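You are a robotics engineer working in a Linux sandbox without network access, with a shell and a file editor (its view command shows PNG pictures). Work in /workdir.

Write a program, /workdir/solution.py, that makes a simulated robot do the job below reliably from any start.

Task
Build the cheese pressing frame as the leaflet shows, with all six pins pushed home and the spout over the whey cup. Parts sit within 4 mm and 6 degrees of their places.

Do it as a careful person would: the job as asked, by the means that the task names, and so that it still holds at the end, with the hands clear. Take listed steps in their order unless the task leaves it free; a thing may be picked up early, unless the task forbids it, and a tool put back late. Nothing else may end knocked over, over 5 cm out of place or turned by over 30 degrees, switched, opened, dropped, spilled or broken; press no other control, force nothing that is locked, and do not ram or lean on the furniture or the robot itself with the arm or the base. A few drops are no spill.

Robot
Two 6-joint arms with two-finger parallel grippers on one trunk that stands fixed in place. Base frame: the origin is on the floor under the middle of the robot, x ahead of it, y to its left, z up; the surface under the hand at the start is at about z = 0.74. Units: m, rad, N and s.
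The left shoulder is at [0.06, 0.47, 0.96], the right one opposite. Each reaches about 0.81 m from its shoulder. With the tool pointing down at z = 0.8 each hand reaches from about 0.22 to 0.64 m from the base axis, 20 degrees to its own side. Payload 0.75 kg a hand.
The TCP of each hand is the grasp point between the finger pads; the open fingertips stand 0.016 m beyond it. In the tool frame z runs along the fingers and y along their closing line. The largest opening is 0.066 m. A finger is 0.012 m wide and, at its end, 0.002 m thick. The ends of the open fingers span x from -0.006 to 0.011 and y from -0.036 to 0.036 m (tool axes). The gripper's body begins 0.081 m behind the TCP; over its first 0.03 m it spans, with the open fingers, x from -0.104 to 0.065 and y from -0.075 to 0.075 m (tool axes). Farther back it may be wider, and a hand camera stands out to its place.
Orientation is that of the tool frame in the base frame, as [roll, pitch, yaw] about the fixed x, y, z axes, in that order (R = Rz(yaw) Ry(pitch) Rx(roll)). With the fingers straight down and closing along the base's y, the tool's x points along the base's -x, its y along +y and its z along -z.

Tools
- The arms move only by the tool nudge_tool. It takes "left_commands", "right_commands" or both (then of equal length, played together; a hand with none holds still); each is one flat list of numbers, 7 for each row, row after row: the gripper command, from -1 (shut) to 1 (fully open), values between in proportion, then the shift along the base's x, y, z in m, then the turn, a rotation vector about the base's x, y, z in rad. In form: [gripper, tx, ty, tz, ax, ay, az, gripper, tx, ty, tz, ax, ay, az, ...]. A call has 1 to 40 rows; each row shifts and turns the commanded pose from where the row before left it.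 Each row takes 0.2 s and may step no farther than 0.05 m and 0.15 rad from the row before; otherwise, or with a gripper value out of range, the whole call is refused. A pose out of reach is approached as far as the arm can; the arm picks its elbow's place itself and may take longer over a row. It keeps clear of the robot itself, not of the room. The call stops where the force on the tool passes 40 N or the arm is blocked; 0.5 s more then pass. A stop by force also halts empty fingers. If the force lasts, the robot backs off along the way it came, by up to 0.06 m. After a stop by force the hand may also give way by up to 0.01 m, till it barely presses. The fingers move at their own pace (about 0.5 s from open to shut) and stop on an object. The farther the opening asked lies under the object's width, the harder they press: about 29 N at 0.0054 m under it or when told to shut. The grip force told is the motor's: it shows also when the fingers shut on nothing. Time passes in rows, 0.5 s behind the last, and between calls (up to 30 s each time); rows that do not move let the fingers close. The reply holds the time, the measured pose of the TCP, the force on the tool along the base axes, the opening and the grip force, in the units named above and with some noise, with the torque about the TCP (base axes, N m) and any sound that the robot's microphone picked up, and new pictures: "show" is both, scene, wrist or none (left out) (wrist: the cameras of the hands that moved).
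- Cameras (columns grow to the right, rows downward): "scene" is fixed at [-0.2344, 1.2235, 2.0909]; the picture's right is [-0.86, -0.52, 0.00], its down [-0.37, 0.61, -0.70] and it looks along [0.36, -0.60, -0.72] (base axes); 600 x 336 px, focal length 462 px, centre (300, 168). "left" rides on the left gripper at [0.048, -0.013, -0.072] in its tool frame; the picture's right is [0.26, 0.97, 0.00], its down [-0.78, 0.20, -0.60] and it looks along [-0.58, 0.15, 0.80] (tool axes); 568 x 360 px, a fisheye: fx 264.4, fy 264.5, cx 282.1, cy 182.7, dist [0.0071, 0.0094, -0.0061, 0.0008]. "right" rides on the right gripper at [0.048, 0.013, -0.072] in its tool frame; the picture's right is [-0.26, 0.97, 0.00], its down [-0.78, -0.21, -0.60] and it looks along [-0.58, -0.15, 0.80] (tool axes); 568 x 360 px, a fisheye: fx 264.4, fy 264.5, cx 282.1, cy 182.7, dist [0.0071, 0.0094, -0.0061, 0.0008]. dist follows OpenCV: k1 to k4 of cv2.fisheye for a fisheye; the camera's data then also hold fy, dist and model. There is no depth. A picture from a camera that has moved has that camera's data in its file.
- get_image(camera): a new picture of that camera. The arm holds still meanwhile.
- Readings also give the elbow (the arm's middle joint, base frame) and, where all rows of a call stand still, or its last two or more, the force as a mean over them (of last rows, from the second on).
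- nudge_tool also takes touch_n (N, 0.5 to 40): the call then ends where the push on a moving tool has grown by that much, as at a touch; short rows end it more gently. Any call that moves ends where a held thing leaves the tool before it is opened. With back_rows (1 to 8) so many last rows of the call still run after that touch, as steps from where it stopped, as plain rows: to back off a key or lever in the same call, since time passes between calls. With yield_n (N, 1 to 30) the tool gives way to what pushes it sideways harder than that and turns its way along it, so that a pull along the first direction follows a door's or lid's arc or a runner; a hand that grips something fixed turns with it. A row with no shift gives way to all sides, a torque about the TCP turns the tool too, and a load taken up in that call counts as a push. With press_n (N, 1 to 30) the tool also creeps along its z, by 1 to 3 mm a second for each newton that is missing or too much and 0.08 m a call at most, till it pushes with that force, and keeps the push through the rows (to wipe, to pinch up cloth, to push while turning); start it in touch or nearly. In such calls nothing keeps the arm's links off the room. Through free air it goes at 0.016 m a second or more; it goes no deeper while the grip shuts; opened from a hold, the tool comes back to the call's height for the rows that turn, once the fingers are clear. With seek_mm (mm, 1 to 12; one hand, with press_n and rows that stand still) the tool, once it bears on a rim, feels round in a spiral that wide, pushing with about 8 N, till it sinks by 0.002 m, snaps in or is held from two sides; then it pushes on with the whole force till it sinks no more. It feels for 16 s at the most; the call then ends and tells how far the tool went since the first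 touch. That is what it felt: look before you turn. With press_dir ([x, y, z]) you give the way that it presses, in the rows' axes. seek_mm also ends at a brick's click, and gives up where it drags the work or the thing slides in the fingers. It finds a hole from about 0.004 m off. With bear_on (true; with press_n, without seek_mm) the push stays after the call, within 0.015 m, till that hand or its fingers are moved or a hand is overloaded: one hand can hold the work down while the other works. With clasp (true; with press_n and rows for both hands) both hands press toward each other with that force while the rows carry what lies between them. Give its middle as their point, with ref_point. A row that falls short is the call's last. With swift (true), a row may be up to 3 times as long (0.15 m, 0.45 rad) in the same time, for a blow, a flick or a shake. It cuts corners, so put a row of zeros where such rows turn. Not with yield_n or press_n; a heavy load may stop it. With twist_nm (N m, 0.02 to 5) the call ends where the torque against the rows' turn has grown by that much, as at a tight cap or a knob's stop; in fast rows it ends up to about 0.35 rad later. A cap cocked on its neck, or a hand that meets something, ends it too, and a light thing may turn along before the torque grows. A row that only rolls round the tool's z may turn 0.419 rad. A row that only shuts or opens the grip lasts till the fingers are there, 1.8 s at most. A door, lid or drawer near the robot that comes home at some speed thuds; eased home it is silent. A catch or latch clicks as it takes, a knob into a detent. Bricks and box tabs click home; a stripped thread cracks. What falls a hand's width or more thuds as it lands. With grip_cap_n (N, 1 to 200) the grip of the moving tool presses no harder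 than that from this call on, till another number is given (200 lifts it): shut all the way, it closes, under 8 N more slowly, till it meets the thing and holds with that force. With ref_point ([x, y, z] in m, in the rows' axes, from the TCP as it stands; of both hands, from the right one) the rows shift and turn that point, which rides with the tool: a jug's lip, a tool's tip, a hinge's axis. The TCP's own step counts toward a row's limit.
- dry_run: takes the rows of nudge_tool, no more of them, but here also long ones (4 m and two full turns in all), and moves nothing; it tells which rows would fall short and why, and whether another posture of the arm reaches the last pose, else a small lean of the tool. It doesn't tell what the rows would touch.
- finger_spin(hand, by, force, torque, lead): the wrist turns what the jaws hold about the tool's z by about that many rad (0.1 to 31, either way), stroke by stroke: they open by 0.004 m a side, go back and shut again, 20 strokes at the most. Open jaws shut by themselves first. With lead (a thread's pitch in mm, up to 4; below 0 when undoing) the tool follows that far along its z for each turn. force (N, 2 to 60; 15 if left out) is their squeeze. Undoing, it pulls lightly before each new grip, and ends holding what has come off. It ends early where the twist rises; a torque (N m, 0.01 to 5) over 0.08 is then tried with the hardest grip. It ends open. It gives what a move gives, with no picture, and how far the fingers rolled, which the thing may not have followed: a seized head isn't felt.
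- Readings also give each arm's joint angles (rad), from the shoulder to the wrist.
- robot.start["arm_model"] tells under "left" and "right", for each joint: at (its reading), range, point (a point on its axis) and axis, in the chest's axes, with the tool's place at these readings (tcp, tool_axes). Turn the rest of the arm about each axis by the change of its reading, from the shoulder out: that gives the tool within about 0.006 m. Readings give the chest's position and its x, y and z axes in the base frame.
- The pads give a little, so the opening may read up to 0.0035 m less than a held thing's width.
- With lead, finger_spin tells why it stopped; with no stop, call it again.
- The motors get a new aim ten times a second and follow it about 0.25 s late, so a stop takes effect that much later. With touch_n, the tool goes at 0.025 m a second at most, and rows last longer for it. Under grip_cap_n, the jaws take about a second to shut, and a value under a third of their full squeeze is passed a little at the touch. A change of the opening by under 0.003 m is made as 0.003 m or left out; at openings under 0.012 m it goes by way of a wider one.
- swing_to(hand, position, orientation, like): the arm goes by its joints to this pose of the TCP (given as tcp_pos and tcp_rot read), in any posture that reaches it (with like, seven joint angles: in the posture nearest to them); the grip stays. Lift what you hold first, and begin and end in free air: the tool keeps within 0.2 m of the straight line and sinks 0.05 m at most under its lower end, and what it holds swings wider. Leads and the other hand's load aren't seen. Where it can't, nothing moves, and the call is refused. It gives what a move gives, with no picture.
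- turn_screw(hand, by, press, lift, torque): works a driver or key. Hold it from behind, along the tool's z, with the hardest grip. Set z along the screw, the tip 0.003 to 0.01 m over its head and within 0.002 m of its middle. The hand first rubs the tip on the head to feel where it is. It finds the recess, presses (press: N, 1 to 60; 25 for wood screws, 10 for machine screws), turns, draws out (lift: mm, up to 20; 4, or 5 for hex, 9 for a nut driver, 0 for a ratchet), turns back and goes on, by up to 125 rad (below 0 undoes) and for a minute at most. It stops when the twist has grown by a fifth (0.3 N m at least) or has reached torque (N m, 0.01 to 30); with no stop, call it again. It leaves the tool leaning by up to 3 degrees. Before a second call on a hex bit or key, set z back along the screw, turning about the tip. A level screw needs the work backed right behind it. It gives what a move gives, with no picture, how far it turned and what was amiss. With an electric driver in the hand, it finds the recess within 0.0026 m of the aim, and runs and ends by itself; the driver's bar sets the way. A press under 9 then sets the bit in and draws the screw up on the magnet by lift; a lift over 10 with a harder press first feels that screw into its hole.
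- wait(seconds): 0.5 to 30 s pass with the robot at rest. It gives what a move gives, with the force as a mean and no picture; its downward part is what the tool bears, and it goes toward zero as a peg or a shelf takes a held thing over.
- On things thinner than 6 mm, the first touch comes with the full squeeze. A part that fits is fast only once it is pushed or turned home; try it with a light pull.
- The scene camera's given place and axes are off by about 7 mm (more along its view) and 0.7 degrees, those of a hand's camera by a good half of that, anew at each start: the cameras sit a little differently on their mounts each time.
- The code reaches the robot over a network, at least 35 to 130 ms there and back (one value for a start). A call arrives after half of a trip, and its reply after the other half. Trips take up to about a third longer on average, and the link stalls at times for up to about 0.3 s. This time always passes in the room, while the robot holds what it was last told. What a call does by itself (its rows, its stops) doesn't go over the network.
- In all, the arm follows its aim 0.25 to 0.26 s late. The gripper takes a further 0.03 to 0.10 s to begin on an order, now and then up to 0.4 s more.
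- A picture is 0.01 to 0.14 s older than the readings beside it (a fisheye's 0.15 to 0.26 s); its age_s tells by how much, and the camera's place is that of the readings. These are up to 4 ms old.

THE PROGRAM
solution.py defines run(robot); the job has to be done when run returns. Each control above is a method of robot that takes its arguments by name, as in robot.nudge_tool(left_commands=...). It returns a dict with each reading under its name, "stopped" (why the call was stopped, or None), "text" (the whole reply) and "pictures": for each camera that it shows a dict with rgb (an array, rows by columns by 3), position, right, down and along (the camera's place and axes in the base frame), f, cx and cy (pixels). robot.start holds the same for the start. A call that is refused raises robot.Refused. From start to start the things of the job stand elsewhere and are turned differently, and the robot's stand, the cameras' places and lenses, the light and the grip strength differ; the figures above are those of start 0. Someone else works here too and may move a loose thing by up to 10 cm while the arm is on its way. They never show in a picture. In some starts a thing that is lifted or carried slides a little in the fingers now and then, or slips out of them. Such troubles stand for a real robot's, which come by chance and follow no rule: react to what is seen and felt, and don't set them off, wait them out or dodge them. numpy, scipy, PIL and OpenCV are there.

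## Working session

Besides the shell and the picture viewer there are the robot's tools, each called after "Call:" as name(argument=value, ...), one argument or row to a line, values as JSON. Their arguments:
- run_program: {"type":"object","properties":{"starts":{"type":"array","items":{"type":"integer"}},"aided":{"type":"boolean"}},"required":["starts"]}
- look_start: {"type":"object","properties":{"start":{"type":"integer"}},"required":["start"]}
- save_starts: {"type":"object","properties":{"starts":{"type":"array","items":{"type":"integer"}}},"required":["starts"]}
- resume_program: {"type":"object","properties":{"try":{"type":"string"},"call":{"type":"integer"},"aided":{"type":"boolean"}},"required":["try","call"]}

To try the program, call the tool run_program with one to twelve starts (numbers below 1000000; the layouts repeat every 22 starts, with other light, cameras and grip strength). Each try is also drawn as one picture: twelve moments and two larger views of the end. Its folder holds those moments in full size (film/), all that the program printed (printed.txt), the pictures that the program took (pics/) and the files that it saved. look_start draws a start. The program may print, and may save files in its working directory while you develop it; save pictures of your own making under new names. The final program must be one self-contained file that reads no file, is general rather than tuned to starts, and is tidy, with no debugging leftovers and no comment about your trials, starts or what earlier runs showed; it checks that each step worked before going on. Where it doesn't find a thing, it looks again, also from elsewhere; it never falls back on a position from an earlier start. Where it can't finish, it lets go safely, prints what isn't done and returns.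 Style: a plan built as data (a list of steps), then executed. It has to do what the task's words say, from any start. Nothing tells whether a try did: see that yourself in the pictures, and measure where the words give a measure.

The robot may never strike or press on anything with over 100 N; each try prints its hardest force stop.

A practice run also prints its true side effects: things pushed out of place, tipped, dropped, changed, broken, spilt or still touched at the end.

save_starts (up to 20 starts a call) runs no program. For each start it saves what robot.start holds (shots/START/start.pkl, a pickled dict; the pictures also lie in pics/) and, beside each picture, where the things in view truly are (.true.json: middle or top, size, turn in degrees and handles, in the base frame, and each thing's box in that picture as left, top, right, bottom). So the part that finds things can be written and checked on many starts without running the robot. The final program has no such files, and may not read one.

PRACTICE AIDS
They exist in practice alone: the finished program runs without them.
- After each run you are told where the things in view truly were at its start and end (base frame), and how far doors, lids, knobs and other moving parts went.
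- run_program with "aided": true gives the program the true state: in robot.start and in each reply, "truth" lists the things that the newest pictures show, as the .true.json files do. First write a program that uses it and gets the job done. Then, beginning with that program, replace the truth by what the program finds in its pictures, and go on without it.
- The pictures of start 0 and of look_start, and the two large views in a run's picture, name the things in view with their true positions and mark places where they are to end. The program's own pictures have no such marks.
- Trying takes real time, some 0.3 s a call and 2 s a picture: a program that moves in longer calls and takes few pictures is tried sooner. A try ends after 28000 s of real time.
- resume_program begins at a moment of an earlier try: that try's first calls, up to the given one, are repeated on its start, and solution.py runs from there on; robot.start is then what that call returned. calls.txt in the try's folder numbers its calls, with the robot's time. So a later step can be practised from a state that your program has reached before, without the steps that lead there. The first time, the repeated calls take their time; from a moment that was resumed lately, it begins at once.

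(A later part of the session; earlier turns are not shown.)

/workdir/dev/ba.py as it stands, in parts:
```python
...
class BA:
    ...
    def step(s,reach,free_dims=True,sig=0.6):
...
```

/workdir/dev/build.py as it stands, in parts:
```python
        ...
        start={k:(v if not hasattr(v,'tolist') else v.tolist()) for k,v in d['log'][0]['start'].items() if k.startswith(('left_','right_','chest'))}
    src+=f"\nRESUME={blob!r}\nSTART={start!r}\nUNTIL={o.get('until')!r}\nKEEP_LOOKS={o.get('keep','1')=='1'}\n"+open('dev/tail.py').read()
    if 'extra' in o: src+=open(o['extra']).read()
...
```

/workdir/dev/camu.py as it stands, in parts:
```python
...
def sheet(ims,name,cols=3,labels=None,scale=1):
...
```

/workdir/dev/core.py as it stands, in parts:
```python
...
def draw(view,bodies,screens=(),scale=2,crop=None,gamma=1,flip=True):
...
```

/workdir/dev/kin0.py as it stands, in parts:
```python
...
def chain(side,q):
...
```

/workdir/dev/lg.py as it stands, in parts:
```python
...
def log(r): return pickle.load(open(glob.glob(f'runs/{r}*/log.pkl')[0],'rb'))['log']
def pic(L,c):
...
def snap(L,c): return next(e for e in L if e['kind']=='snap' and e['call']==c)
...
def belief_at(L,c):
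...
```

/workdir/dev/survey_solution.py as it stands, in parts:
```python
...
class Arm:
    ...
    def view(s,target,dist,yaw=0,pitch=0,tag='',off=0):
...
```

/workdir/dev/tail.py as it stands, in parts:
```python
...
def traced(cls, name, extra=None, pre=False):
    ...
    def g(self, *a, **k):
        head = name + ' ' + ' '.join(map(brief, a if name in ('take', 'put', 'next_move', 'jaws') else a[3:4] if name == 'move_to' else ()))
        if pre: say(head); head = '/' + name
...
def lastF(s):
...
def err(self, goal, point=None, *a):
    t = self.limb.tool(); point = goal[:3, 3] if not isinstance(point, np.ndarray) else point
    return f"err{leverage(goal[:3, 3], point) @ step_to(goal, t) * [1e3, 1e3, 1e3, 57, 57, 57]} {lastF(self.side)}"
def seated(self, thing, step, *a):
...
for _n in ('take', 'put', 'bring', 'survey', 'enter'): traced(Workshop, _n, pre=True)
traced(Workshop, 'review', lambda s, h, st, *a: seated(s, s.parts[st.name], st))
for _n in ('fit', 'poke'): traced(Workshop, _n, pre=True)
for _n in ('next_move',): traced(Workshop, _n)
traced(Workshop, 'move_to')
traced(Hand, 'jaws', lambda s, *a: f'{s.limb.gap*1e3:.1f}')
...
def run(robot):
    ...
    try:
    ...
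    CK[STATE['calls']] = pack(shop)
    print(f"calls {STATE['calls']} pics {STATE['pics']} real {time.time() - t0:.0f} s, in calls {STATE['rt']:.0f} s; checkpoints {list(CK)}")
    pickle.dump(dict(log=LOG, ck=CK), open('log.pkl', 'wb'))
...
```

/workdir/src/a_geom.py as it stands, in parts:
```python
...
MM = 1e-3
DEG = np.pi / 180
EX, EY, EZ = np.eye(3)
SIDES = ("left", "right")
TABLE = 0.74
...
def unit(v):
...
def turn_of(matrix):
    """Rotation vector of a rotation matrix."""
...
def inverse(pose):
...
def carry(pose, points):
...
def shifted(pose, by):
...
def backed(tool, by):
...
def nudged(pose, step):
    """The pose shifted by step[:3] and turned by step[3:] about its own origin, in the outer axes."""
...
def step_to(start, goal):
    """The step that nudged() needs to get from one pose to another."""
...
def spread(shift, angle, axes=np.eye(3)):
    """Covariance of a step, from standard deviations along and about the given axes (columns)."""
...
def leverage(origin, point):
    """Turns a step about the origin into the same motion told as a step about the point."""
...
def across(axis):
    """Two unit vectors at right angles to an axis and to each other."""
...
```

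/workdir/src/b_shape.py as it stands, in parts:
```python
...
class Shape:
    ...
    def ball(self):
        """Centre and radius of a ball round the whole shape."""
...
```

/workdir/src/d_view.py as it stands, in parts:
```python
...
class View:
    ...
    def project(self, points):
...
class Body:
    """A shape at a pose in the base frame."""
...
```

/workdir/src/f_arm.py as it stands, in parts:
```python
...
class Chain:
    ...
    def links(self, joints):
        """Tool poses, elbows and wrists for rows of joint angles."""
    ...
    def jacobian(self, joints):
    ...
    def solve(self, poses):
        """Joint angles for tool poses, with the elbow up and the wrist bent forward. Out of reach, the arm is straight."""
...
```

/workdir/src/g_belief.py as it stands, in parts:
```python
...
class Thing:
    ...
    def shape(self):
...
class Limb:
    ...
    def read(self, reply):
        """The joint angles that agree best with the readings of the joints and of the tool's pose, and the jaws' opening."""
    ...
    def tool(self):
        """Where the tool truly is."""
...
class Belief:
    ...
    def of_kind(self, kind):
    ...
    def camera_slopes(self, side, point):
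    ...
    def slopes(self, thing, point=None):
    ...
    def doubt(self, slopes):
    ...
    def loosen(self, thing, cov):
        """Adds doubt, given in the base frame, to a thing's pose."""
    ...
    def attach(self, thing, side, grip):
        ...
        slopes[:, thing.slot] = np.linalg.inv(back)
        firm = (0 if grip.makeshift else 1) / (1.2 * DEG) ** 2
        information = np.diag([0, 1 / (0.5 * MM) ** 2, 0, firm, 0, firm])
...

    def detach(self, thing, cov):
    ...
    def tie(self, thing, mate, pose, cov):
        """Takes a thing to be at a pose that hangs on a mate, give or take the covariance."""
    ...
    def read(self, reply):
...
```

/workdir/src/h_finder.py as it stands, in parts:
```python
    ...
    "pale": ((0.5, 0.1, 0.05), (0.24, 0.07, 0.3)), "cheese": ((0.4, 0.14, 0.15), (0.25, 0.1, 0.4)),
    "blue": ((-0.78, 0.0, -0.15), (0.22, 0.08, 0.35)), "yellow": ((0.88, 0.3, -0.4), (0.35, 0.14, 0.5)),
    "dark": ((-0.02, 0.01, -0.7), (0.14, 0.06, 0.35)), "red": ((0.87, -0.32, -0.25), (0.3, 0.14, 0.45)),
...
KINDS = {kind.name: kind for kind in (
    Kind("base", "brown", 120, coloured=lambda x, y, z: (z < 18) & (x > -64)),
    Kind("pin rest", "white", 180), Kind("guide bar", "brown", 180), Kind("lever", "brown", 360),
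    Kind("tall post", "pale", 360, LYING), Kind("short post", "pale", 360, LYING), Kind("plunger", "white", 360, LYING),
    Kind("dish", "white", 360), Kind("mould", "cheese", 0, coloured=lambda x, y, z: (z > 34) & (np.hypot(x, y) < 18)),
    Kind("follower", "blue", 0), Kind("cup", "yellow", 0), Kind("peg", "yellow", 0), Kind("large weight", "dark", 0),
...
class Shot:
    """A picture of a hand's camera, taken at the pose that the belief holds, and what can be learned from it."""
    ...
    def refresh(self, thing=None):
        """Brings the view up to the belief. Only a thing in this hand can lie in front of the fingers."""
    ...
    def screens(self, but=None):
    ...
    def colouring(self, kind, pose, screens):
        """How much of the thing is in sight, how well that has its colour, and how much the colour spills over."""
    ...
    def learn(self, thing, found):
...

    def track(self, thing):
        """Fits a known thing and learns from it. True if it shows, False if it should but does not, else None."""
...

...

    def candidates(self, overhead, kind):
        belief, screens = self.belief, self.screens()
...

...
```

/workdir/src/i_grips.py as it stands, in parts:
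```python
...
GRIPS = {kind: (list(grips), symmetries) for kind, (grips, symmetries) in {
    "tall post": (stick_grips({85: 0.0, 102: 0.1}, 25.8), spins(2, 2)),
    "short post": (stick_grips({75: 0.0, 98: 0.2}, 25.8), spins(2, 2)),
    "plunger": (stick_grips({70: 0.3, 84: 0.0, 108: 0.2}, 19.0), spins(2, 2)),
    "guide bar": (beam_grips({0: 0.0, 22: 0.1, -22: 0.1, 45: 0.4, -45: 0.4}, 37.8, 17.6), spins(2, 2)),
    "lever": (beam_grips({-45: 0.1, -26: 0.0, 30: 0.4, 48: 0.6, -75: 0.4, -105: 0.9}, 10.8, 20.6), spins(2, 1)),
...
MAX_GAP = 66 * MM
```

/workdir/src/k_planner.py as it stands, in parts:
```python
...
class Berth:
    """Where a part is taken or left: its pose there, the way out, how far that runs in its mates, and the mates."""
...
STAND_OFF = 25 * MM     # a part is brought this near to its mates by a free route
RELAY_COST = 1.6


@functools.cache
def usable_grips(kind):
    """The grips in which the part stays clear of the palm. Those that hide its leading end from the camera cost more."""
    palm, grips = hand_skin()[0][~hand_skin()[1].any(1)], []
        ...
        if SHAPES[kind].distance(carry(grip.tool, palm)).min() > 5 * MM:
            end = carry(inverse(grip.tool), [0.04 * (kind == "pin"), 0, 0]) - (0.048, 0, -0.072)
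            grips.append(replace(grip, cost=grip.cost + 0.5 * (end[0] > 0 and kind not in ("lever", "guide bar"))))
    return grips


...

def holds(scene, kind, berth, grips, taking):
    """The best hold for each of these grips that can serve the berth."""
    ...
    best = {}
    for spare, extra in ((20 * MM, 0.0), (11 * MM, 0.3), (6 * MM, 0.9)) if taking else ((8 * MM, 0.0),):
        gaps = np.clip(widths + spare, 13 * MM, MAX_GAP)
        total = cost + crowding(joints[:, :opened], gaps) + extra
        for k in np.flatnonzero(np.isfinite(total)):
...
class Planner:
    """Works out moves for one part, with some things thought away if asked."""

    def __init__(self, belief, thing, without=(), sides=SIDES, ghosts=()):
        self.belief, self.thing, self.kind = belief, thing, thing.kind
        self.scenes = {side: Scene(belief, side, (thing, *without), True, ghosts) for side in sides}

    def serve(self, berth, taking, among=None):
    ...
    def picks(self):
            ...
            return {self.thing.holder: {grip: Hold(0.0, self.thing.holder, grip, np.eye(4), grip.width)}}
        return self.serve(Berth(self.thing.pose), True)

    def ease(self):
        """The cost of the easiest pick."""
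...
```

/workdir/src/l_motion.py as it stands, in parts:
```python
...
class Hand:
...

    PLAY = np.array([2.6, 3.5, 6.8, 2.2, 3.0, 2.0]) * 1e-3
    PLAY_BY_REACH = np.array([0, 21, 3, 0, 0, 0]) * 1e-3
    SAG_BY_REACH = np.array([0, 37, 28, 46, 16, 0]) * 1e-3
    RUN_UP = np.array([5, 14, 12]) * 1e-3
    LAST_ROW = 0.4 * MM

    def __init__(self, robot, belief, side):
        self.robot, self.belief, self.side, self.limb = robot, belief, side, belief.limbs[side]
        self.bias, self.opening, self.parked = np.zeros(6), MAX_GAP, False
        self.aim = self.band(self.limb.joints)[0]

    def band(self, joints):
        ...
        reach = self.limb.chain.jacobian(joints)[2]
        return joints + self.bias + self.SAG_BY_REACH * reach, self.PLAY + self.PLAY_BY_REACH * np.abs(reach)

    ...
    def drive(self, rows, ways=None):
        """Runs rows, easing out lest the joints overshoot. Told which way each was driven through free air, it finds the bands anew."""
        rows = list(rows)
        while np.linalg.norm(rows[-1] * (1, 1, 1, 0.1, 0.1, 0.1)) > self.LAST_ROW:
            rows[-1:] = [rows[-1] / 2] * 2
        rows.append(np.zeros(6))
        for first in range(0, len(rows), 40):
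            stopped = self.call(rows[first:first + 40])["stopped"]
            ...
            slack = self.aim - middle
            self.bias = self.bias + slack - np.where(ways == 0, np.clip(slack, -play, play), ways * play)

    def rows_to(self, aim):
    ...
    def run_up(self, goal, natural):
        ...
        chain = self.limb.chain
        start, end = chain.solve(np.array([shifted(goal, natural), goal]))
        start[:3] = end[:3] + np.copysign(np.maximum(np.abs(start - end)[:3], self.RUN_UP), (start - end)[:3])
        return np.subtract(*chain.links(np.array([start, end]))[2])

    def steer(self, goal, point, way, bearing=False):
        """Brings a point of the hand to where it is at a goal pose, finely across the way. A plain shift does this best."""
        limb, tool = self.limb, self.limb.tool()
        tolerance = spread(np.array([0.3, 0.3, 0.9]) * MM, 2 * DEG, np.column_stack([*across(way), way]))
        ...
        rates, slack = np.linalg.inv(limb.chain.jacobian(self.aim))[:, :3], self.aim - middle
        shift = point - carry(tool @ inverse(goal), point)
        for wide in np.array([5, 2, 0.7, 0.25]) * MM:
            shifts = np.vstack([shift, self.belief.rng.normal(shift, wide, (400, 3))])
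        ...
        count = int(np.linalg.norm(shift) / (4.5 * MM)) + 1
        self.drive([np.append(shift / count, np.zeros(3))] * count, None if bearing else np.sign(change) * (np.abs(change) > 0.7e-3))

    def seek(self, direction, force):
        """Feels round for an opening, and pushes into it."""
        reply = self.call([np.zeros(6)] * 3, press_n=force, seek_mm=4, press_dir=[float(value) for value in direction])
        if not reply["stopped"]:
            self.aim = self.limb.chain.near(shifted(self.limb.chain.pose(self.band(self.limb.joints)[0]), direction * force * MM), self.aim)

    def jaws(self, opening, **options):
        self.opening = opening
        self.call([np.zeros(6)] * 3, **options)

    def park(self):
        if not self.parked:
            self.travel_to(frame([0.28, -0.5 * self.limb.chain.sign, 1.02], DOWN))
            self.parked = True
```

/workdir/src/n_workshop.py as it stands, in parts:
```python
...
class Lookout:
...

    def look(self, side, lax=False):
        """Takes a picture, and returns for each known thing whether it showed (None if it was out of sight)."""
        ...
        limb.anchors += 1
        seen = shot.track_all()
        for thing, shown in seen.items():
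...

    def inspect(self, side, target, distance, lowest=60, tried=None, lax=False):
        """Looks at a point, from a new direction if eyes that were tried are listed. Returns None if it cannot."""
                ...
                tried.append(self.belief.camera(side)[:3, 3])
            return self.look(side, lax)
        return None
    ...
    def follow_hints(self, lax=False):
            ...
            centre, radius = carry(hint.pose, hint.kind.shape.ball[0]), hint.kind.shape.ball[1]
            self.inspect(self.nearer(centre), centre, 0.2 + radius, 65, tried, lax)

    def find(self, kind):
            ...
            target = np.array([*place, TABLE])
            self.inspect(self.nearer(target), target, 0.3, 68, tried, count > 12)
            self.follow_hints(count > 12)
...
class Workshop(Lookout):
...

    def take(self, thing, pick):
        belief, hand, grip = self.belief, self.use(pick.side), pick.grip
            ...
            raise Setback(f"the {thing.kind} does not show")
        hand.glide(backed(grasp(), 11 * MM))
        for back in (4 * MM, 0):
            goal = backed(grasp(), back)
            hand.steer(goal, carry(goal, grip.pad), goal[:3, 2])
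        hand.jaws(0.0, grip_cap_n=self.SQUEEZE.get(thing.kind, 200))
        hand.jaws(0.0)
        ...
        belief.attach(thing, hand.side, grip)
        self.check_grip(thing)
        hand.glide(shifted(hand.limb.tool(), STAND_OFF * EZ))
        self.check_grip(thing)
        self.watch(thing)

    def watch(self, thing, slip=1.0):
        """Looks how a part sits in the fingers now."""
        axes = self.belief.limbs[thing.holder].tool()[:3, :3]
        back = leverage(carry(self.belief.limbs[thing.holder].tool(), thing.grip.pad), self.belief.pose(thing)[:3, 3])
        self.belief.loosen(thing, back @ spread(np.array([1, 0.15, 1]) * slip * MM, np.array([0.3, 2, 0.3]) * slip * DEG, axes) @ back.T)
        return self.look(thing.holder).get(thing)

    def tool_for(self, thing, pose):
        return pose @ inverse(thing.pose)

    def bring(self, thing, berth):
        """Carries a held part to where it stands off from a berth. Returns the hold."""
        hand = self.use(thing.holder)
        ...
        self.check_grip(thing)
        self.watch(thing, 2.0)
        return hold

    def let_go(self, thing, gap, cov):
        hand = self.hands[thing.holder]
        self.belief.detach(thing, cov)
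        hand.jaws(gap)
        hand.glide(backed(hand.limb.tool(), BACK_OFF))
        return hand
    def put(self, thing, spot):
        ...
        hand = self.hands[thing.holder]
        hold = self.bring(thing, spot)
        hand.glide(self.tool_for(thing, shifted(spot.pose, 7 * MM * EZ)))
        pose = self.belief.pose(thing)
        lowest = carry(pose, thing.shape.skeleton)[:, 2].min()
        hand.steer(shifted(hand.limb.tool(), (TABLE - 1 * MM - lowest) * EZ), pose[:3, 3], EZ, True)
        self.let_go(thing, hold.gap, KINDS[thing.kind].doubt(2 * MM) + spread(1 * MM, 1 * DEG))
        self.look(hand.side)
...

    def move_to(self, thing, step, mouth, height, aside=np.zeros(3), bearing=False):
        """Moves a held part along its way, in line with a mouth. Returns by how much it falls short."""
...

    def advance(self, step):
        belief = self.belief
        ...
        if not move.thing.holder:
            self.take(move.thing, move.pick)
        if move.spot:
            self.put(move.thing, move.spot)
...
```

View /workdir/v/a.png

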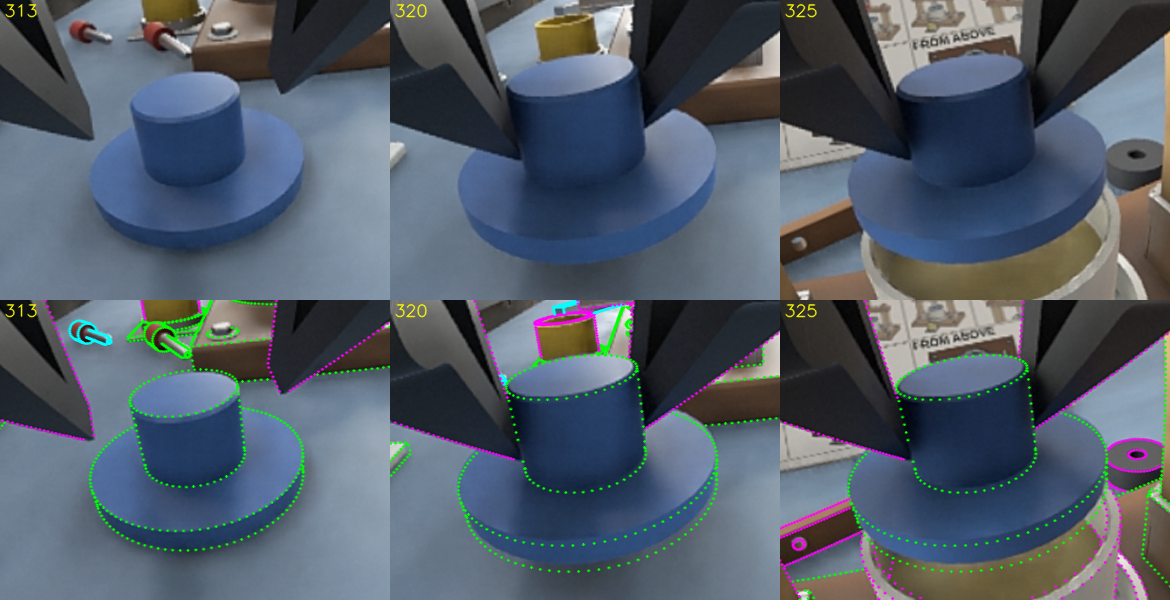

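```bash
cd /workdir && cat > dev/why.py <<'E'
# why.py RUN kind call... : replays track() for the nearest thing of a kind
from lg import *
import core
np.set_printoptions(precision=1,suppress=True)
L=log(sys.argv[1]); kind=sys.argv[2].replace('_',' '); ims=[]
for c in map(int,sys.argv[3:]):
    shop=belief_at(L,c); b=shop.belief; side=snap(L,c)['side']; shot=Shot(b,side,pic(L,c))
    th=min((t for t in b.things if t.kind==kind),key=lambda t:np.linalg.norm(b.pose(t)[:3,3]-b.limbs[side].tool()[:3,3]))
    for t in sorted(b.things,key=lambda t:-t.shape.ball[1]):
        if t is not th and not t.lost: shot.track(t)
    pose=b.pose(th); shot.refresh(th); prior=b.doubt(b.slopes(th)-b.camera_slopes(side,pose[:3,3])); sc=shot.screens(th)
    for slack in (0,spread(2*MM,3*DEG)):
        f=fit(shot.view,Body(th.shape,pose),prior+slack,sc,b.rng)
        if f is None: print(c,None); continue
        print(c,'agree %.2f weakest %.2f extent %.0f surprise %.1f'%(f.agreement,f.weakest,f.extent,f.step@np.linalg.solve(prior+slack,f.step)),np.round(shot.colouring(KINDS[kind],nudged(pose,f.step),sc),2).tolist(),f.step*[1e3,1e3,1e3,57,57,57],np.sqrt(np.diag(prior))*[1e3,1e3,1e3,57,57,57])
        P=nudged(pose,f.step); px=shot.view.project(carry(P,th.shape.ball[0])); B=[Body(th.shape,P)]
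        ims.append(np.ascontiguousarray(draw(shot.view,B,B+sc,scale=1.5,crop=(px[0]-130,px[1]-100,260,200),gamma=0.85)))
sheet(ims,'v/a.png',min(4,len(ims)),list(range(len(ims))))
E
python dev/why.py 027 follower 320 325
```

```text
320 agree 0.57 weakest 0.53 extent 198 surprise 1.1 [0.95, 0.14, 0.13] [-0.2  0.9  1.   0.6 -0.2  0. ] [0.9 1.4 1.3 2.2 1.4 1.3]
320 agree 0.57 weakest 0.52 extent 198 surprise 0.4 [0.95, 0.13, 0.12] [-0.2  1.1  0.8  0.7 -0.1 -0. ] [0.9 1.4 1.3 2.2 1.4 1.3]
325 agree 0.60 weakest 0.59 extent 195 surprise 0.5 [1.0, 0.06, 0.08] [1.4 0.1 0.1 0.4 0.4 0. ] [2.9 0.8 2.4 1.4 4.7 1.4]
325 agree 0.60 weakest 0.49 extent 197 surprise 0.4 [1.0, 0.06, 0.08] [ 1.5 -0.7  0.  -0.8  0.5 -0. ] [2.9 0.8 2.4 1.4 4.7 1.4]
```

```bash
cd /workdir && python - <<'E'
s=open('src/l_motion.py').read()
def rep(a,b):
    global s
    assert s.count(a)==1,(s.count(a),a)
    s=s.replace(a,b)
rep('''    PLAY = np.array([2.6, 3.5, 6.8, 2.2, 3.0, 2.0]) * 1e-3
''','''    STIFFNESS = np.array([50, 240, 220, 55, 40, 10])
    PLAY = np.array([2.6, 5.0, 7.8, 2.2, 3.2, 2.3]) * 1e-3
''')
rep('''
    LAST_ROW = 0.4 * MM''','')
rep('''        self.bias, self.opening, self.parked = np.zeros(6), MAX_GAP, False
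''','''        self.bias, self.play, self.ways, self.opening, self.parked = np.zeros(6), self.PLAY, np.zeros(6), MAX_GAP, False
''')
rep("self.SAG_BY_REACH * reach, self.PLAY + self.PLAY_BY_REACH","self.SAG_BY_REACH * reach, self.play + self.PLAY_BY_REACH")
rep('''        """Runs rows, easing out lest the joints overshoot. Told which way each was driven through free air, it finds the bands anew."""
        rows = list(rows)
        while np.linalg.norm(rows[-1] * (1, 1, 1, 0.1, 0.1, 0.1)) > self.LAST_ROW:
            rows[-1:] = [rows[-1] / 2] * 2
        rows.append(np.zeros(6))
''','''        """Runs rows to their end. Told which way each joint was driven through free air, it finds the bands anew."""
        rows, start, before = rows + [np.zeros(6)], self.limb.joints, self.ways
        self.ways = np.zeros(6)
''')
rep('''            self.bias = self.bias + slack - np.where(ways == 0, np.clip(slack, -play, play), ways * play)
''','''            error, change = slack - np.where(ways == 0, np.clip(slack, -play, play), ways * play), self.limb.joints - start
            self.ways = np.where(ways * change > 1e-3, ways, 0)
            widening = 0.06 * (self.ways * before < 0) * (np.abs(change).max() < 0.1) * np.clip(error * ways, -self.PLAY, self.PLAY)
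            self.bias, self.play = self.bias + error - widening * ways, self.play + widening
''')
rep('''        start, end = chain.solve(np.array([shifted(goal, natural), goal]))
        start[:3] = end[:3] + np.copysign(np.maximum(np.abs(start - end)[:3], self.RUN_UP), (start - end)[:3])
        return np.subtract(*chain.links(np.array([start, end]))[2])
''','''        start, end = chain.solve(np.array([shifted(goal, natural), goal]))
        leads = np.array(list(itertools.product(*[[lead] if abs(lead) > least else [least, -least]
                                                  for lead, least in zip(start - end, self.RUN_UP)], [0], [0], [0])))
        shifts = chain.links(end + leads)[2] - chain.links(end)[2]
        return shifts[np.argmin(np.linalg.norm(shifts - natural, axis=1) - 0.9 * shifts @ unit(natural))]
''')
rep('''    def steer(self, goal, point, way, bearing=False):
        """Brings a point of the hand to where it is at a goal pose, finely across the way. A plain shift does this best."""
''','''    def steer(self, goal, point, way):
        """Brings a point of the hand to where it is at a goal pose, finely across the way. A plain shift does this best."""
''')
rep("None if bearing else np.sign(change) * (np.abs(change) > 0.7e-3))",'''np.sign(change) * (np.abs(change) > 0.7e-3))

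    def miss(self, goal, point):
        """The shift that a point of the hand still has to make."""
        return point - carry(self.limb.tool() @ inverse(goal), point)

    def close_in(self, goal, point, way, shares, tolerance):
        """Steers to a goal pose by shares of what is left, and on until it is met closely enough across the way."""
        for share in shares:
            rest = (share - 1) * self.miss(goal, point)
            self.steer(shifted(goal, rest), point + rest, way)
        for slack in (1, 1.15, 1.4, 1.8):
            miss = self.miss(goal, point)
            if np.linalg.norm(np.cross(miss, way)) < slack * tolerance and abs(miss @ way) < 2.5 * MM:
                return
            self.steer(goal, point, way)

    def push(self, goal, force):
        """Heads for a true pose in touch with something. Each joint is aimed beyond it by as much as the force will bend it."""
        limb = self.limb
        start, end = limb.chain.solve(np.array([limb.tool(), goal]))
        middle, play = self.band(limb.joints + end - start)
        lean = force @ limb.chain.jacobian(end)[:3] / self.STIFFNESS
        self.drive([row / 2 for row in self.rows_to(middle + np.clip((end - start) / 1e-3, -1, 1) * play + lean) * 2])

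    def give(self, way):
        """How far the hand yields along a direction for each newton."""
        return ((way @ self.limb.chain.jacobian(self.limb.joints)[:3]) ** 2 / self.STIFFNESS).sum()''')
rep("        shift = point - carry(tool @ inverse(goal), point)\n","        shift = self.miss(goal, point)\n")
open('src/l_motion.py','w').write(s)

s=open('src/h_finder.py').read()
a=s.index("    def track(self, thing):"); b=s.index("    def candidates(self")
s=s[:a]+'''    def track(self, thing, slack=None):
        """Fits a known thing, if need be with some slack, and learns from it. True if it shows, False if it should but does not."""
        belief, pose, kind = self.belief, self.belief.pose(thing), KINDS[thing.kind]
        self.refresh(thing)
        prior = belief.doubt(belief.slopes(thing) - belief.camera_slopes(self.side, pose[:3, 3]))
        loose = not (thing.holder or thing.fitted or thing.kind == "base")
        slacks = [np.zeros((6, 6))] + ([slack] * 2 if slack is not None else [kind.doubt(4 * MM)] * loose)
        screens, fits, verdict = self.screens(thing), [], None
        for slack in slacks:
            found = fit(self.view, Body(thing.shape, pose), prior + slack, screens, belief.rng)
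            if found is None or found.extent < 12:
                break
            whole, fill, _ = self.colouring(kind, nudged(pose, found.step), screens)
            surprise = found.step @ np.linalg.solve(prior + slack, found.step)
            if found.weakest > 0.3 and surprise < 40 and (fill > 0.08 or whole < 0.3 or not loose):
                fits.append((found.agreement - 0.06 * slack.any(), found, slack))
            verdict = False if whole >= 0.8 else None
            if fits and fits[-1][0] > 0.62 or loose and verdict is None:
                break
        merit, found, slack = max(fits, key=lambda one: one[0], default=(0, None, None))
        if merit < (0.46 if thing.holder or len(slacks) > 2 else 0.54):
            return verdict
        belief.loosen(thing, slack)
        self.learn(thing, found)
        return True

    def track_all(self, slacks):
        """Fits all things, the large and sure ones first, and returns what track() says of each."""
        things = [thing for thing in self.belief.things if not thing.lost]
        things.sort(key=lambda thing: (thing.kind != "base", thing in slacks, -thing.shape.ball[1]))
        return {thing: self.track(thing, slacks.get(thing)) for thing in things}

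'''+s[b:]
rep('"blue": ((-0.78, 0.0, -0.15), (0.22, 0.08, 0.35))','"blue": ((-0.8, 0.0, -0.2), (0.24, 0.08, 0.42))')
open('src/h_finder.py','w').write(s)

s=open('src/g_belief.py').read()
rep("firm = (0 if grip.makeshift else 1) / (1.2 * DEG) ** 2","firm = (0 if grip.makeshift else 1) / ((4 if thing.kind == \"dish\" else 1.2) * DEG) ** 2")
open('src/g_belief.py','w').write(s)

s=open('src/k_planner.py').read()
rep('''    """The grips in which the part stays clear of the palm. Those that hide its leading end from the camera cost more."""''','''    """The grips in which the part stays clear of the palm. Those that hide its leading end or its spout from the camera cost more."""''')
rep('''            end = carry(inverse(grip.tool), [0.04 * (kind == "pin"), 0, 0]) - (0.048, 0, -0.072)
            grips.append(replace(grip, cost=grip.cost + 0.5 * (end[0] > 0 and kind not in ("lever", "guide bar"))))
''','''            end = carry(inverse(grip.tool), {"pin": (0.04, 0, 0), "dish": (-0.08, 0, 0.028)}.get(kind, (0, 0, 0)))
            hidden = end[0] > EYE[0] and kind not in ("lever", "guide bar") or kind == "dish" and abs(end[1]) < 0.05
            grips.append(replace(grip, cost=grip.cost + 0.5 * hidden))
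''')
rep("RELAY_COST = 1.6\n","RELAY_COST = 1.6\nEYE = np.array([48, 0, -72]) * MM   # the camera, in the tool's frame\n")
rep('''    """Works out moves for one part, with some things thought away if asked."""

    def __init__(self, belief, thing, without=(), sides=SIDES, ghosts=()):
        self.belief, self.thing, self.kind = belief, thing, thing.kind
''','''    """Works out moves for one part, with some things thought away if asked."""

    def __init__(self, belief, thing, without=(), sides=SIDES, ghosts=(), berth=None):
        self.belief, self.thing, self.kind, self.berth = belief, thing, thing.kind, berth or Berth(thing.pose)
''')
rep("return self.serve(Berth(self.thing.pose), True)","return self.serve(self.berth, True)")
open('src/k_planner.py','w').write(s)

s=open('src/n_workshop.py').read()
rep("    def look(self, side, lax=False):","    def look(self, side, lax=False, slacks=None):")
rep("seen = shot.track_all()","seen = shot.track_all(slacks or {})")
rep("    def inspect(self, side, target, distance, lowest=60, tried=None, lax=False):","    def inspect(self, side, target, distance, lowest=60, tried=None, **options):")
rep("return self.look(side, lax)","return self.look(side, **options)")
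rep("0.2 + radius, 65, tried, lax)","0.2 + radius, 65, tried, lax=lax)")
rep("0.3, 68, tried, count > 12)","0.3, 68, tried, lax=count > 12)")
rep('''        hand.glide(backed(grasp(), 11 * MM))
        for back in (4 * MM, 0):
            goal = backed(grasp(), back)
            hand.steer(goal, carry(goal, grip.pad), goal[:3, 2])
''','''        hand.glide(backed(grasp(), 12 * MM))
        for back in (5 * MM, 0):
            goal = backed(grasp(), back)
            hand.steer(goal, carry(goal, grip.pad), goal[:3, 2])
''')
rep('''        self.check_grip(thing)
        hand.glide(shifted(hand.limb.tool(), STAND_OFF * EZ))
        self.check_grip(thing)
        self.watch(thing)
''','''        self.check_grip(thing)
        if lift:
            hand.glide(shifted(hand.limb.tool(), STAND_OFF * EZ))
            self.check_grip(thing)
        self.watch(thing)
''')
rep("    def take(self, thing, pick):","    def take(self, thing, pick, lift=True):")
a=s.index("    def watch(self"); b=s.index("    def tool_for(")
s=s[:a]+'''    def watch(self, thing, slip=1.0):
        """Looks how a part sits in the fingers now."""
        tool = self.belief.limbs[thing.holder].tool()
        back = leverage(carry(tool, thing.grip.pad), self.belief.pose(thing)[:3, 3])
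        sliding = back @ spread(np.array([1, 0.15, 1]) * MM, np.array([0.3, 2, 0.3]) * DEG, tool[:3, :3]) @ back.T
        self.belief.loosen(thing, slip ** 2 * sliding)
        return self.look(thing.holder, slacks={thing: 36 * sliding}).get(thing)

'''+s[b:]
rep("hand.steer(shifted(hand.limb.tool(), (TABLE - 1 * MM - lowest) * EZ), pose[:3, 3], EZ, True)","hand.push(shifted(hand.limb.tool(), (TABLE - lowest) * EZ), -0.7 * EZ)\n        hand.relax()")
a=s.index("    def move_to(self"); b=s.index("    def advance(")
s=s[:a]+'''    def line_up(self, thing, step, mouth, height, aside=np.zeros(3)):
        """The tool's pose that holds a part in line with a mouth at a height, and where its tip is then."""
        pose = shifted(self.seat(step, height, mouth).pose, aside)
        return self.tool_for(thing, pose), carry(pose, np.array(mouth.tip) * MM)

    def slide(self, thing, step, mouth, goal, most, aside=np.zeros(3)):
        """Pushes a part along its way to a height, as hard as that takes, up to the most. Returns the height reached."""
        hand, way, pin = self.hands[thing.holder], self.seat(step).way, thing.kind == "pin"
        height, force, easy = self.height(thing, step), 0.4, True
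        for _ in range(30):
            stage = height - (3 if not easy else 8 if pin else 16) * MM
            if stage < goal + 2 * MM:
                stage, force = goal, max(force, min(most, 4 if pin else 1.5) * (goal < 0))
            hand.push(self.line_up(thing, step, mouth, stage, aside)[0], -force * way)
            before, height = height, self.height(thing, step)
            stuck, easy = height > before - 1 * MM, height < stage + 2.5 * MM
            if stage == goal and easy or stuck and force >= most:
                break
            force = np.clip(1.6 * force + 1 if stuck else force + (height - stage) / hand.give(way), 0.4, most)
        return height

    def enter(self, thing, step, mouth):
        """Lines a part up with a mouth and starts it in. Where it meets the rim, it tries a little to each side."""
        hand, depth, way = self.hands[thing.holder], mouth.depth * MM, self.seat(step).way
        over, inside, (first, second) = depth + 3 * MM, max(depth - 8 * MM, -1 * MM), across(way)
        aside_by = (1.6 if thing.kind == "pin" else 0.9) * MM
        for attempt, aside in enumerate(np.array([0 * way, 0 * way, first, -first, second, -second]) * aside_by):
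            ready = self.line_up(thing, step, mouth, over, aside)[0]
            run_up = hand.run_up(ready, 12 * MM * way) if mouth is step.mouths[0] else 10 * MM * way
            hand.glide(shifted(ready, run_up), 4 * MM)
            self.watch(thing, 1.0 if attempt else 0.5)
            hand.close_in(*self.line_up(thing, step, mouth, over, aside), way, (0.45, 0.55, 1), (0.9 if thing.kind == "pin" else 0.65) * MM)
            height = self.slide(thing, step, mouth, inside, 4 if thing.kind == "pin" else 2.5, aside)
            if height > (depth + inside) / 2 and attempt and depth > 10 * MM and way[2] > 0.9:
                hand.relax()
                hand.seek(-way, 8)
                height = self.height(thing, step)
            if height < (depth + inside) / 2:
                return
            hand.relax()
        raise Setback(f"the {thing.kind} does not go in")

    def engaged(self, thing, step):
        """Whether a part is well inside its outer mouth."""
        height, mouth = self.height(thing, step), step.mouths[0]
        tip = np.array(mouth.tip) * MM
        aside = carry(self.belief.pose(thing), tip) - carry(self.seat(step, height).pose, tip)
        return -8 * MM < height < (mouth.depth - 6) * MM and mouth.depth > 10 and np.linalg.norm(aside) < 5 * MM

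    def fit(self, thing, step):
        belief, hand = self.belief, self.hands[thing.holder]
        if not self.engaged(thing, step):
            self.bring(thing, self.seat(step))
        for mouth, following in zip(step.mouths, step.mouths[1:] + (None,)):
            if self.height(thing, step) > mouth.depth * MM - 3 * MM:
                self.enter(thing, step, mouth)
            goal = (following.depth + 20) * MM if following else -1 * MM
            if self.height(thing, step) > goal + 2.5 * MM:
                self.slide(thing, step, mouth, goal, 11 if thing.kind == "pin" else 7)
        hand.relax()
        height = max(self.height(thing, step), 0) * (thing.kind == "pin")
        self.let_go(thing, np.zeros((6, 6)))
        for part in self.parts.values():
            if part.kind != "base":
                belief.loosen(part, spread([0.3 * MM, 0.3 * MM, 0.1 * MM], 0.5 * DEG))
        thing.fitted = True
        if not self.review(hand, thing, step, height):
            thing.fitted = False
            raise Setback(f"the {thing.kind} is not in its place")
        self.parts[step.name] = thing

    def flaw(self, thing, step):
        """How far a part is from its seat, as a share of what will do."""
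        seat, centre = self.seat(step).pose, thing.shape.ball[0]
        axis = 0 if thing.kind == "pin" else 2
        angle = turn_of(thing.pose[:3, :3] @ seat[:3, :3].T)
        if len(GRIPS[thing.kind][1]) > 2:
            angle = np.cross(angle, seat[:3, axis])
        return max(np.linalg.norm(carry(thing.pose, centre) - carry(seat, centre)) / (3 * MM), np.linalg.norm(angle) / (3.5 * DEG))

    def review(self, hand, thing, step, height=0.0):
        """Looks at a part that should now be in its seat, or stand out from it by about a height. Tells if it is seated."""
        seat, tried = self.seat(step, height), []
        axes, centre = np.column_stack([*across(seat.way), seat.way]), carry(seat.pose, thing.shape.ball[0])
        self.belief.tie(thing, self.parts[step.mouths[0].mate], seat.pose, spread(np.array([0.6, 0.6, 2]) * MM, 1.5 * DEG, axes))
        slacks = {thing: spread(np.array([2, 2, 8]) * MM, 4 * DEG, axes)}
        shown = self.look(hand.side, slacks=slacks).get(thing)
        for _ in range(2):
            if not shown or 1 < self.flaw(thing, step) < 2:
                shown = (self.inspect(hand.side, centre, 0.17 + thing.shape.ball[1], 35, tried, slacks=slacks) or {}).get(thing) or shown
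        thing.lost = shown is False
        return not thing.lost and self.flaw(thing, step) < 1

    def next_move(self, step):
        belief, seat = self.belief, self.seat(step)
        loose = [thing for thing in belief.of_kind(step.kind) if not thing.fitted]
        planners = ([Planner(belief, thing) for thing in loose if thing.holder]
                    or [Planner(belief, thing, berth=replace(seat, pose=thing.pose, depth=0)) for thing in loose if self.engaged(thing, step)]
                    or [Planner(belief, thing) for thing in loose])
        fittings = planners[0].fittings(seat)
        move = min((planner.direct(fittings) for planner in planners), key=lambda move: move.cost)
        if move.cost > RELAY_COST + 0.8 and not planners[0].berth.mates:
            planner = min(planners, key=lambda planner: planner.ease())
            move = min(move, planner.relay(fittings), key=lambda move: move.cost)
        if move.pick is None:
            raise Hopeless(f"there is no way to bring the {step.kind}")
        return move

'''+s[b:]
rep("            self.take(move.thing, move.pick)\n","            self.take(move.thing, move.pick, not self.engaged(move.thing, step))\n")
rep('''        self.watch(thing, 2.0)
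        return hold

    def let_go(self, thing, gap, cov):
        hand = self.hands[thing.holder]
        self.belief.detach(thing, cov)
        hand.jaws(gap)
''','''        self.watch(thing, 2.0)

    def let_go(self, thing, cov):
        hand = self.hands[thing.holder]
        self.belief.detach(thing, cov)
        hand.jaws(release_gap(thing.grip.width))
''')
rep('''"""Carries a held part to where it stands off from a berth. Returns the hold."""''','''"""Carries a held part to where it stands off from a berth."""''')
rep("        hold = self.bring(thing, spot)\n","        self.bring(thing, spot)\n")
rep("self.let_go(thing, hold.gap, KINDS","self.let_go(thing, KINDS")
open('src/n_workshop.py','w').write(s)

s=open('src/k_planner.py').read()
rep('''    for spare, extra in ((20 * MM, 0.0), (11 * MM, 0.3), (6 * MM, 0.9)) if taking else ((8 * MM, 0.0),):
        gaps = np.clip(widths + spare, 13 * MM, MAX_GAP)
''','''    for spare, extra in ((20 * MM, 0.0), (11 * MM, 0.3), (6 * MM, 0.9)) if taking else ((8 * MM, 0.0),):
        gaps = opening_for(widths, spare)
''')
rep('''def holds(scene''','''def opening_for(width, spare=8 * MM):
    return np.clip(width + spare, 13 * MM, MAX_GAP)


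def holds(scene''')
open('src/k_planner.py','w').write(s)
s=open('src/n_workshop.py').read().replace('release_gap','opening_for'); open('src/n_workshop.py','w').write(s)

s=open('dev/tail.py').read()
rep("traced(Workshop, 'review', lambda s, h, st, *a: seated(s, s.parts[st.name], st))","traced(Workshop, 'review', lambda s, h, t, st, *a: seated(s, t, st))")
rep("for _n in ('fit', 'poke'):","for _n in ('fit',):")
rep("traced(Workshop, 'move_to')","traced(Workshop, 'slide')\ntraced(Hand, 'push', lambda s, g, f: f'{np.linalg.norm(f):.1f}N ' + err(s, g))")
rep("a[3:4] if name == 'move_to'","a[3:4] if name == 'slide'")
rep("return f\"err{leverage(goal[:3, 3], point) @ step_to(goal, t) * [1e3, 1e3, 1e3, 57, 57, 57]} {lastF(self.side)}\"","return f\"err{leverage(goal[:3, 3], point) @ step_to(goal, t) * [1e3, 1e3, 1e3, 57, 57, 57]}\"")
rep("print(f\"calls","print('play', *[h.play * 1e3 for h in shop.hands.values()]); print(f\"calls")
open('dev/tail.py','w').write(s)
E
python dev/build.py resume=027:370 until="lever"
```

```text
(no output)
```

Call:
resume_program(
  try="027_start33",
  call=370,
)

```text
start 33: the program ran to its end; ended at 1495 s after 492 calls; force stops 0; side effects: none; picture: runs/030_start33/film.png
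truly, at the start (base frame, m): tall post middle [0.583, 0.375, 0.753], turned 78.0 degrees; short post middle [0.522, 0.37, 0.753], turned 90.0 degrees; spouted dish middle [0.561, -0.198, 0.754], turned 6.0 degrees; baby cheese mould middle [0.681, -0.279, 0.77], turned 107.0 degrees; blue follower middle [0.376, -0.14, 0.755], turned -164.0 degrees; guide bar middle [0.451, 0.373, 0.749], turned -88.0 degrees; forked plunger middle [0.315, 0.296, 0.75], turned -127.0 degrees; press lever middle [0.557, 0.125, 0.751], turned -67.0 degrees; weight peg middle [0.447, -0.447, 0.78], turned -175.0 degrees; knobbed pin middle [0.424, 0.178, 0.748], turned -96.0 degrees; knobbed pin middle [0.274, 0.023, 0.748], turned -134.0 degrees; knobbed pin middle [0.343, -0.018, 0.748], turned -149.0 degrees; knobbed pin middle [0.26, -0.405, 0.75], turned 32.0 degrees; knobbed pin middle [0.267, -0.343, 0.756], turned -104.0 degrees; knobbed pin middle [0.389, -0.362, 0.748], turned -123.0 degrees; large iron weight middle [0.497, -0.327, 0.748], turned -112.0 degrees
truly, at the end (base frame, m): tall post middle [0.43, 0.135, 0.857], turned 90.0 degrees; short post middle [0.43, -0.035, 0.837], turned 90.0 degrees; spouted dish middle [0.413, 0.052, 0.775], turned -94.0 degrees; baby cheese mould middle [0.43, 0.052, 0.794], turned 132.0 degrees; blue follower middle [0.431, 0.053, 0.821], turned 83.0 degrees; guide bar middle [0.43, 0.051, 0.884], turned -90.0 degrees; forked plunger middle [0.429, 0.052, 0.895], turned 90.0 degrees; press lever middle [0.429, 0.014, 0.935], turned -90.0 degrees; weight peg middle [0.447, -0.447, 0.78], turned -175.0 degrees; knobbed pin middle [0.424, 0.178, 0.748], turned -96.0 degrees; knobbed pin middle [0.427, -0.036, 0.902], turned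 -91.0 degrees; knobbed pin middle [0.425, 0.135, 0.902], turned -89.0 degrees; knobbed pin middle [0.419, -0.036, 0.782], turned -90.0 degrees; knobbed pin middle [0.267, -0.343, 0.756], turned -104.0 degrees; knobbed pin middle [0.419, 0.135, 0.782], turned -89.0 degrees; large iron weight middle [0.497, -0.327, 0.748], turned -112.0 degrees
right bar pin: the pin is not in its place
left bar pin: the pin is not in its place
left bar pin: the pin is not in its place
lever: the lever is not in its place
lever: the lever is not in its place
lever: the lever is not in its place
lever: the lever is not in its place
lever: the lever is not in its place
lever: the lever is not in its place
lever: the lever is not in its place
lever: the lever is not in its place
lever: the lever is not in its place
lever: the lever is not in its place
Traceback (most recent call last):
  File "solution.py", line 2559, in run
    if step.name not in shop.parts: shop.do(step)
                                    ~~~~~~~^^^^^^
  File "solution.py", line 2545, in do
    return _do(self, step)
  File "solution.py", line 2433, in do
    raise Hopeless(f"the {step.name} could not be fitted")
<run_path>.Hopeless: the lever could not be fitted

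play [ 3.1 11.9  6.8  3.5  4.1  2.9] [2.7 5.6 7.7 2.9 4.6 3.2]
calls 862 pics 100 real 1183 s, in calls 1088 s; checkpoints [370, 429, 499, 529, 862]
```

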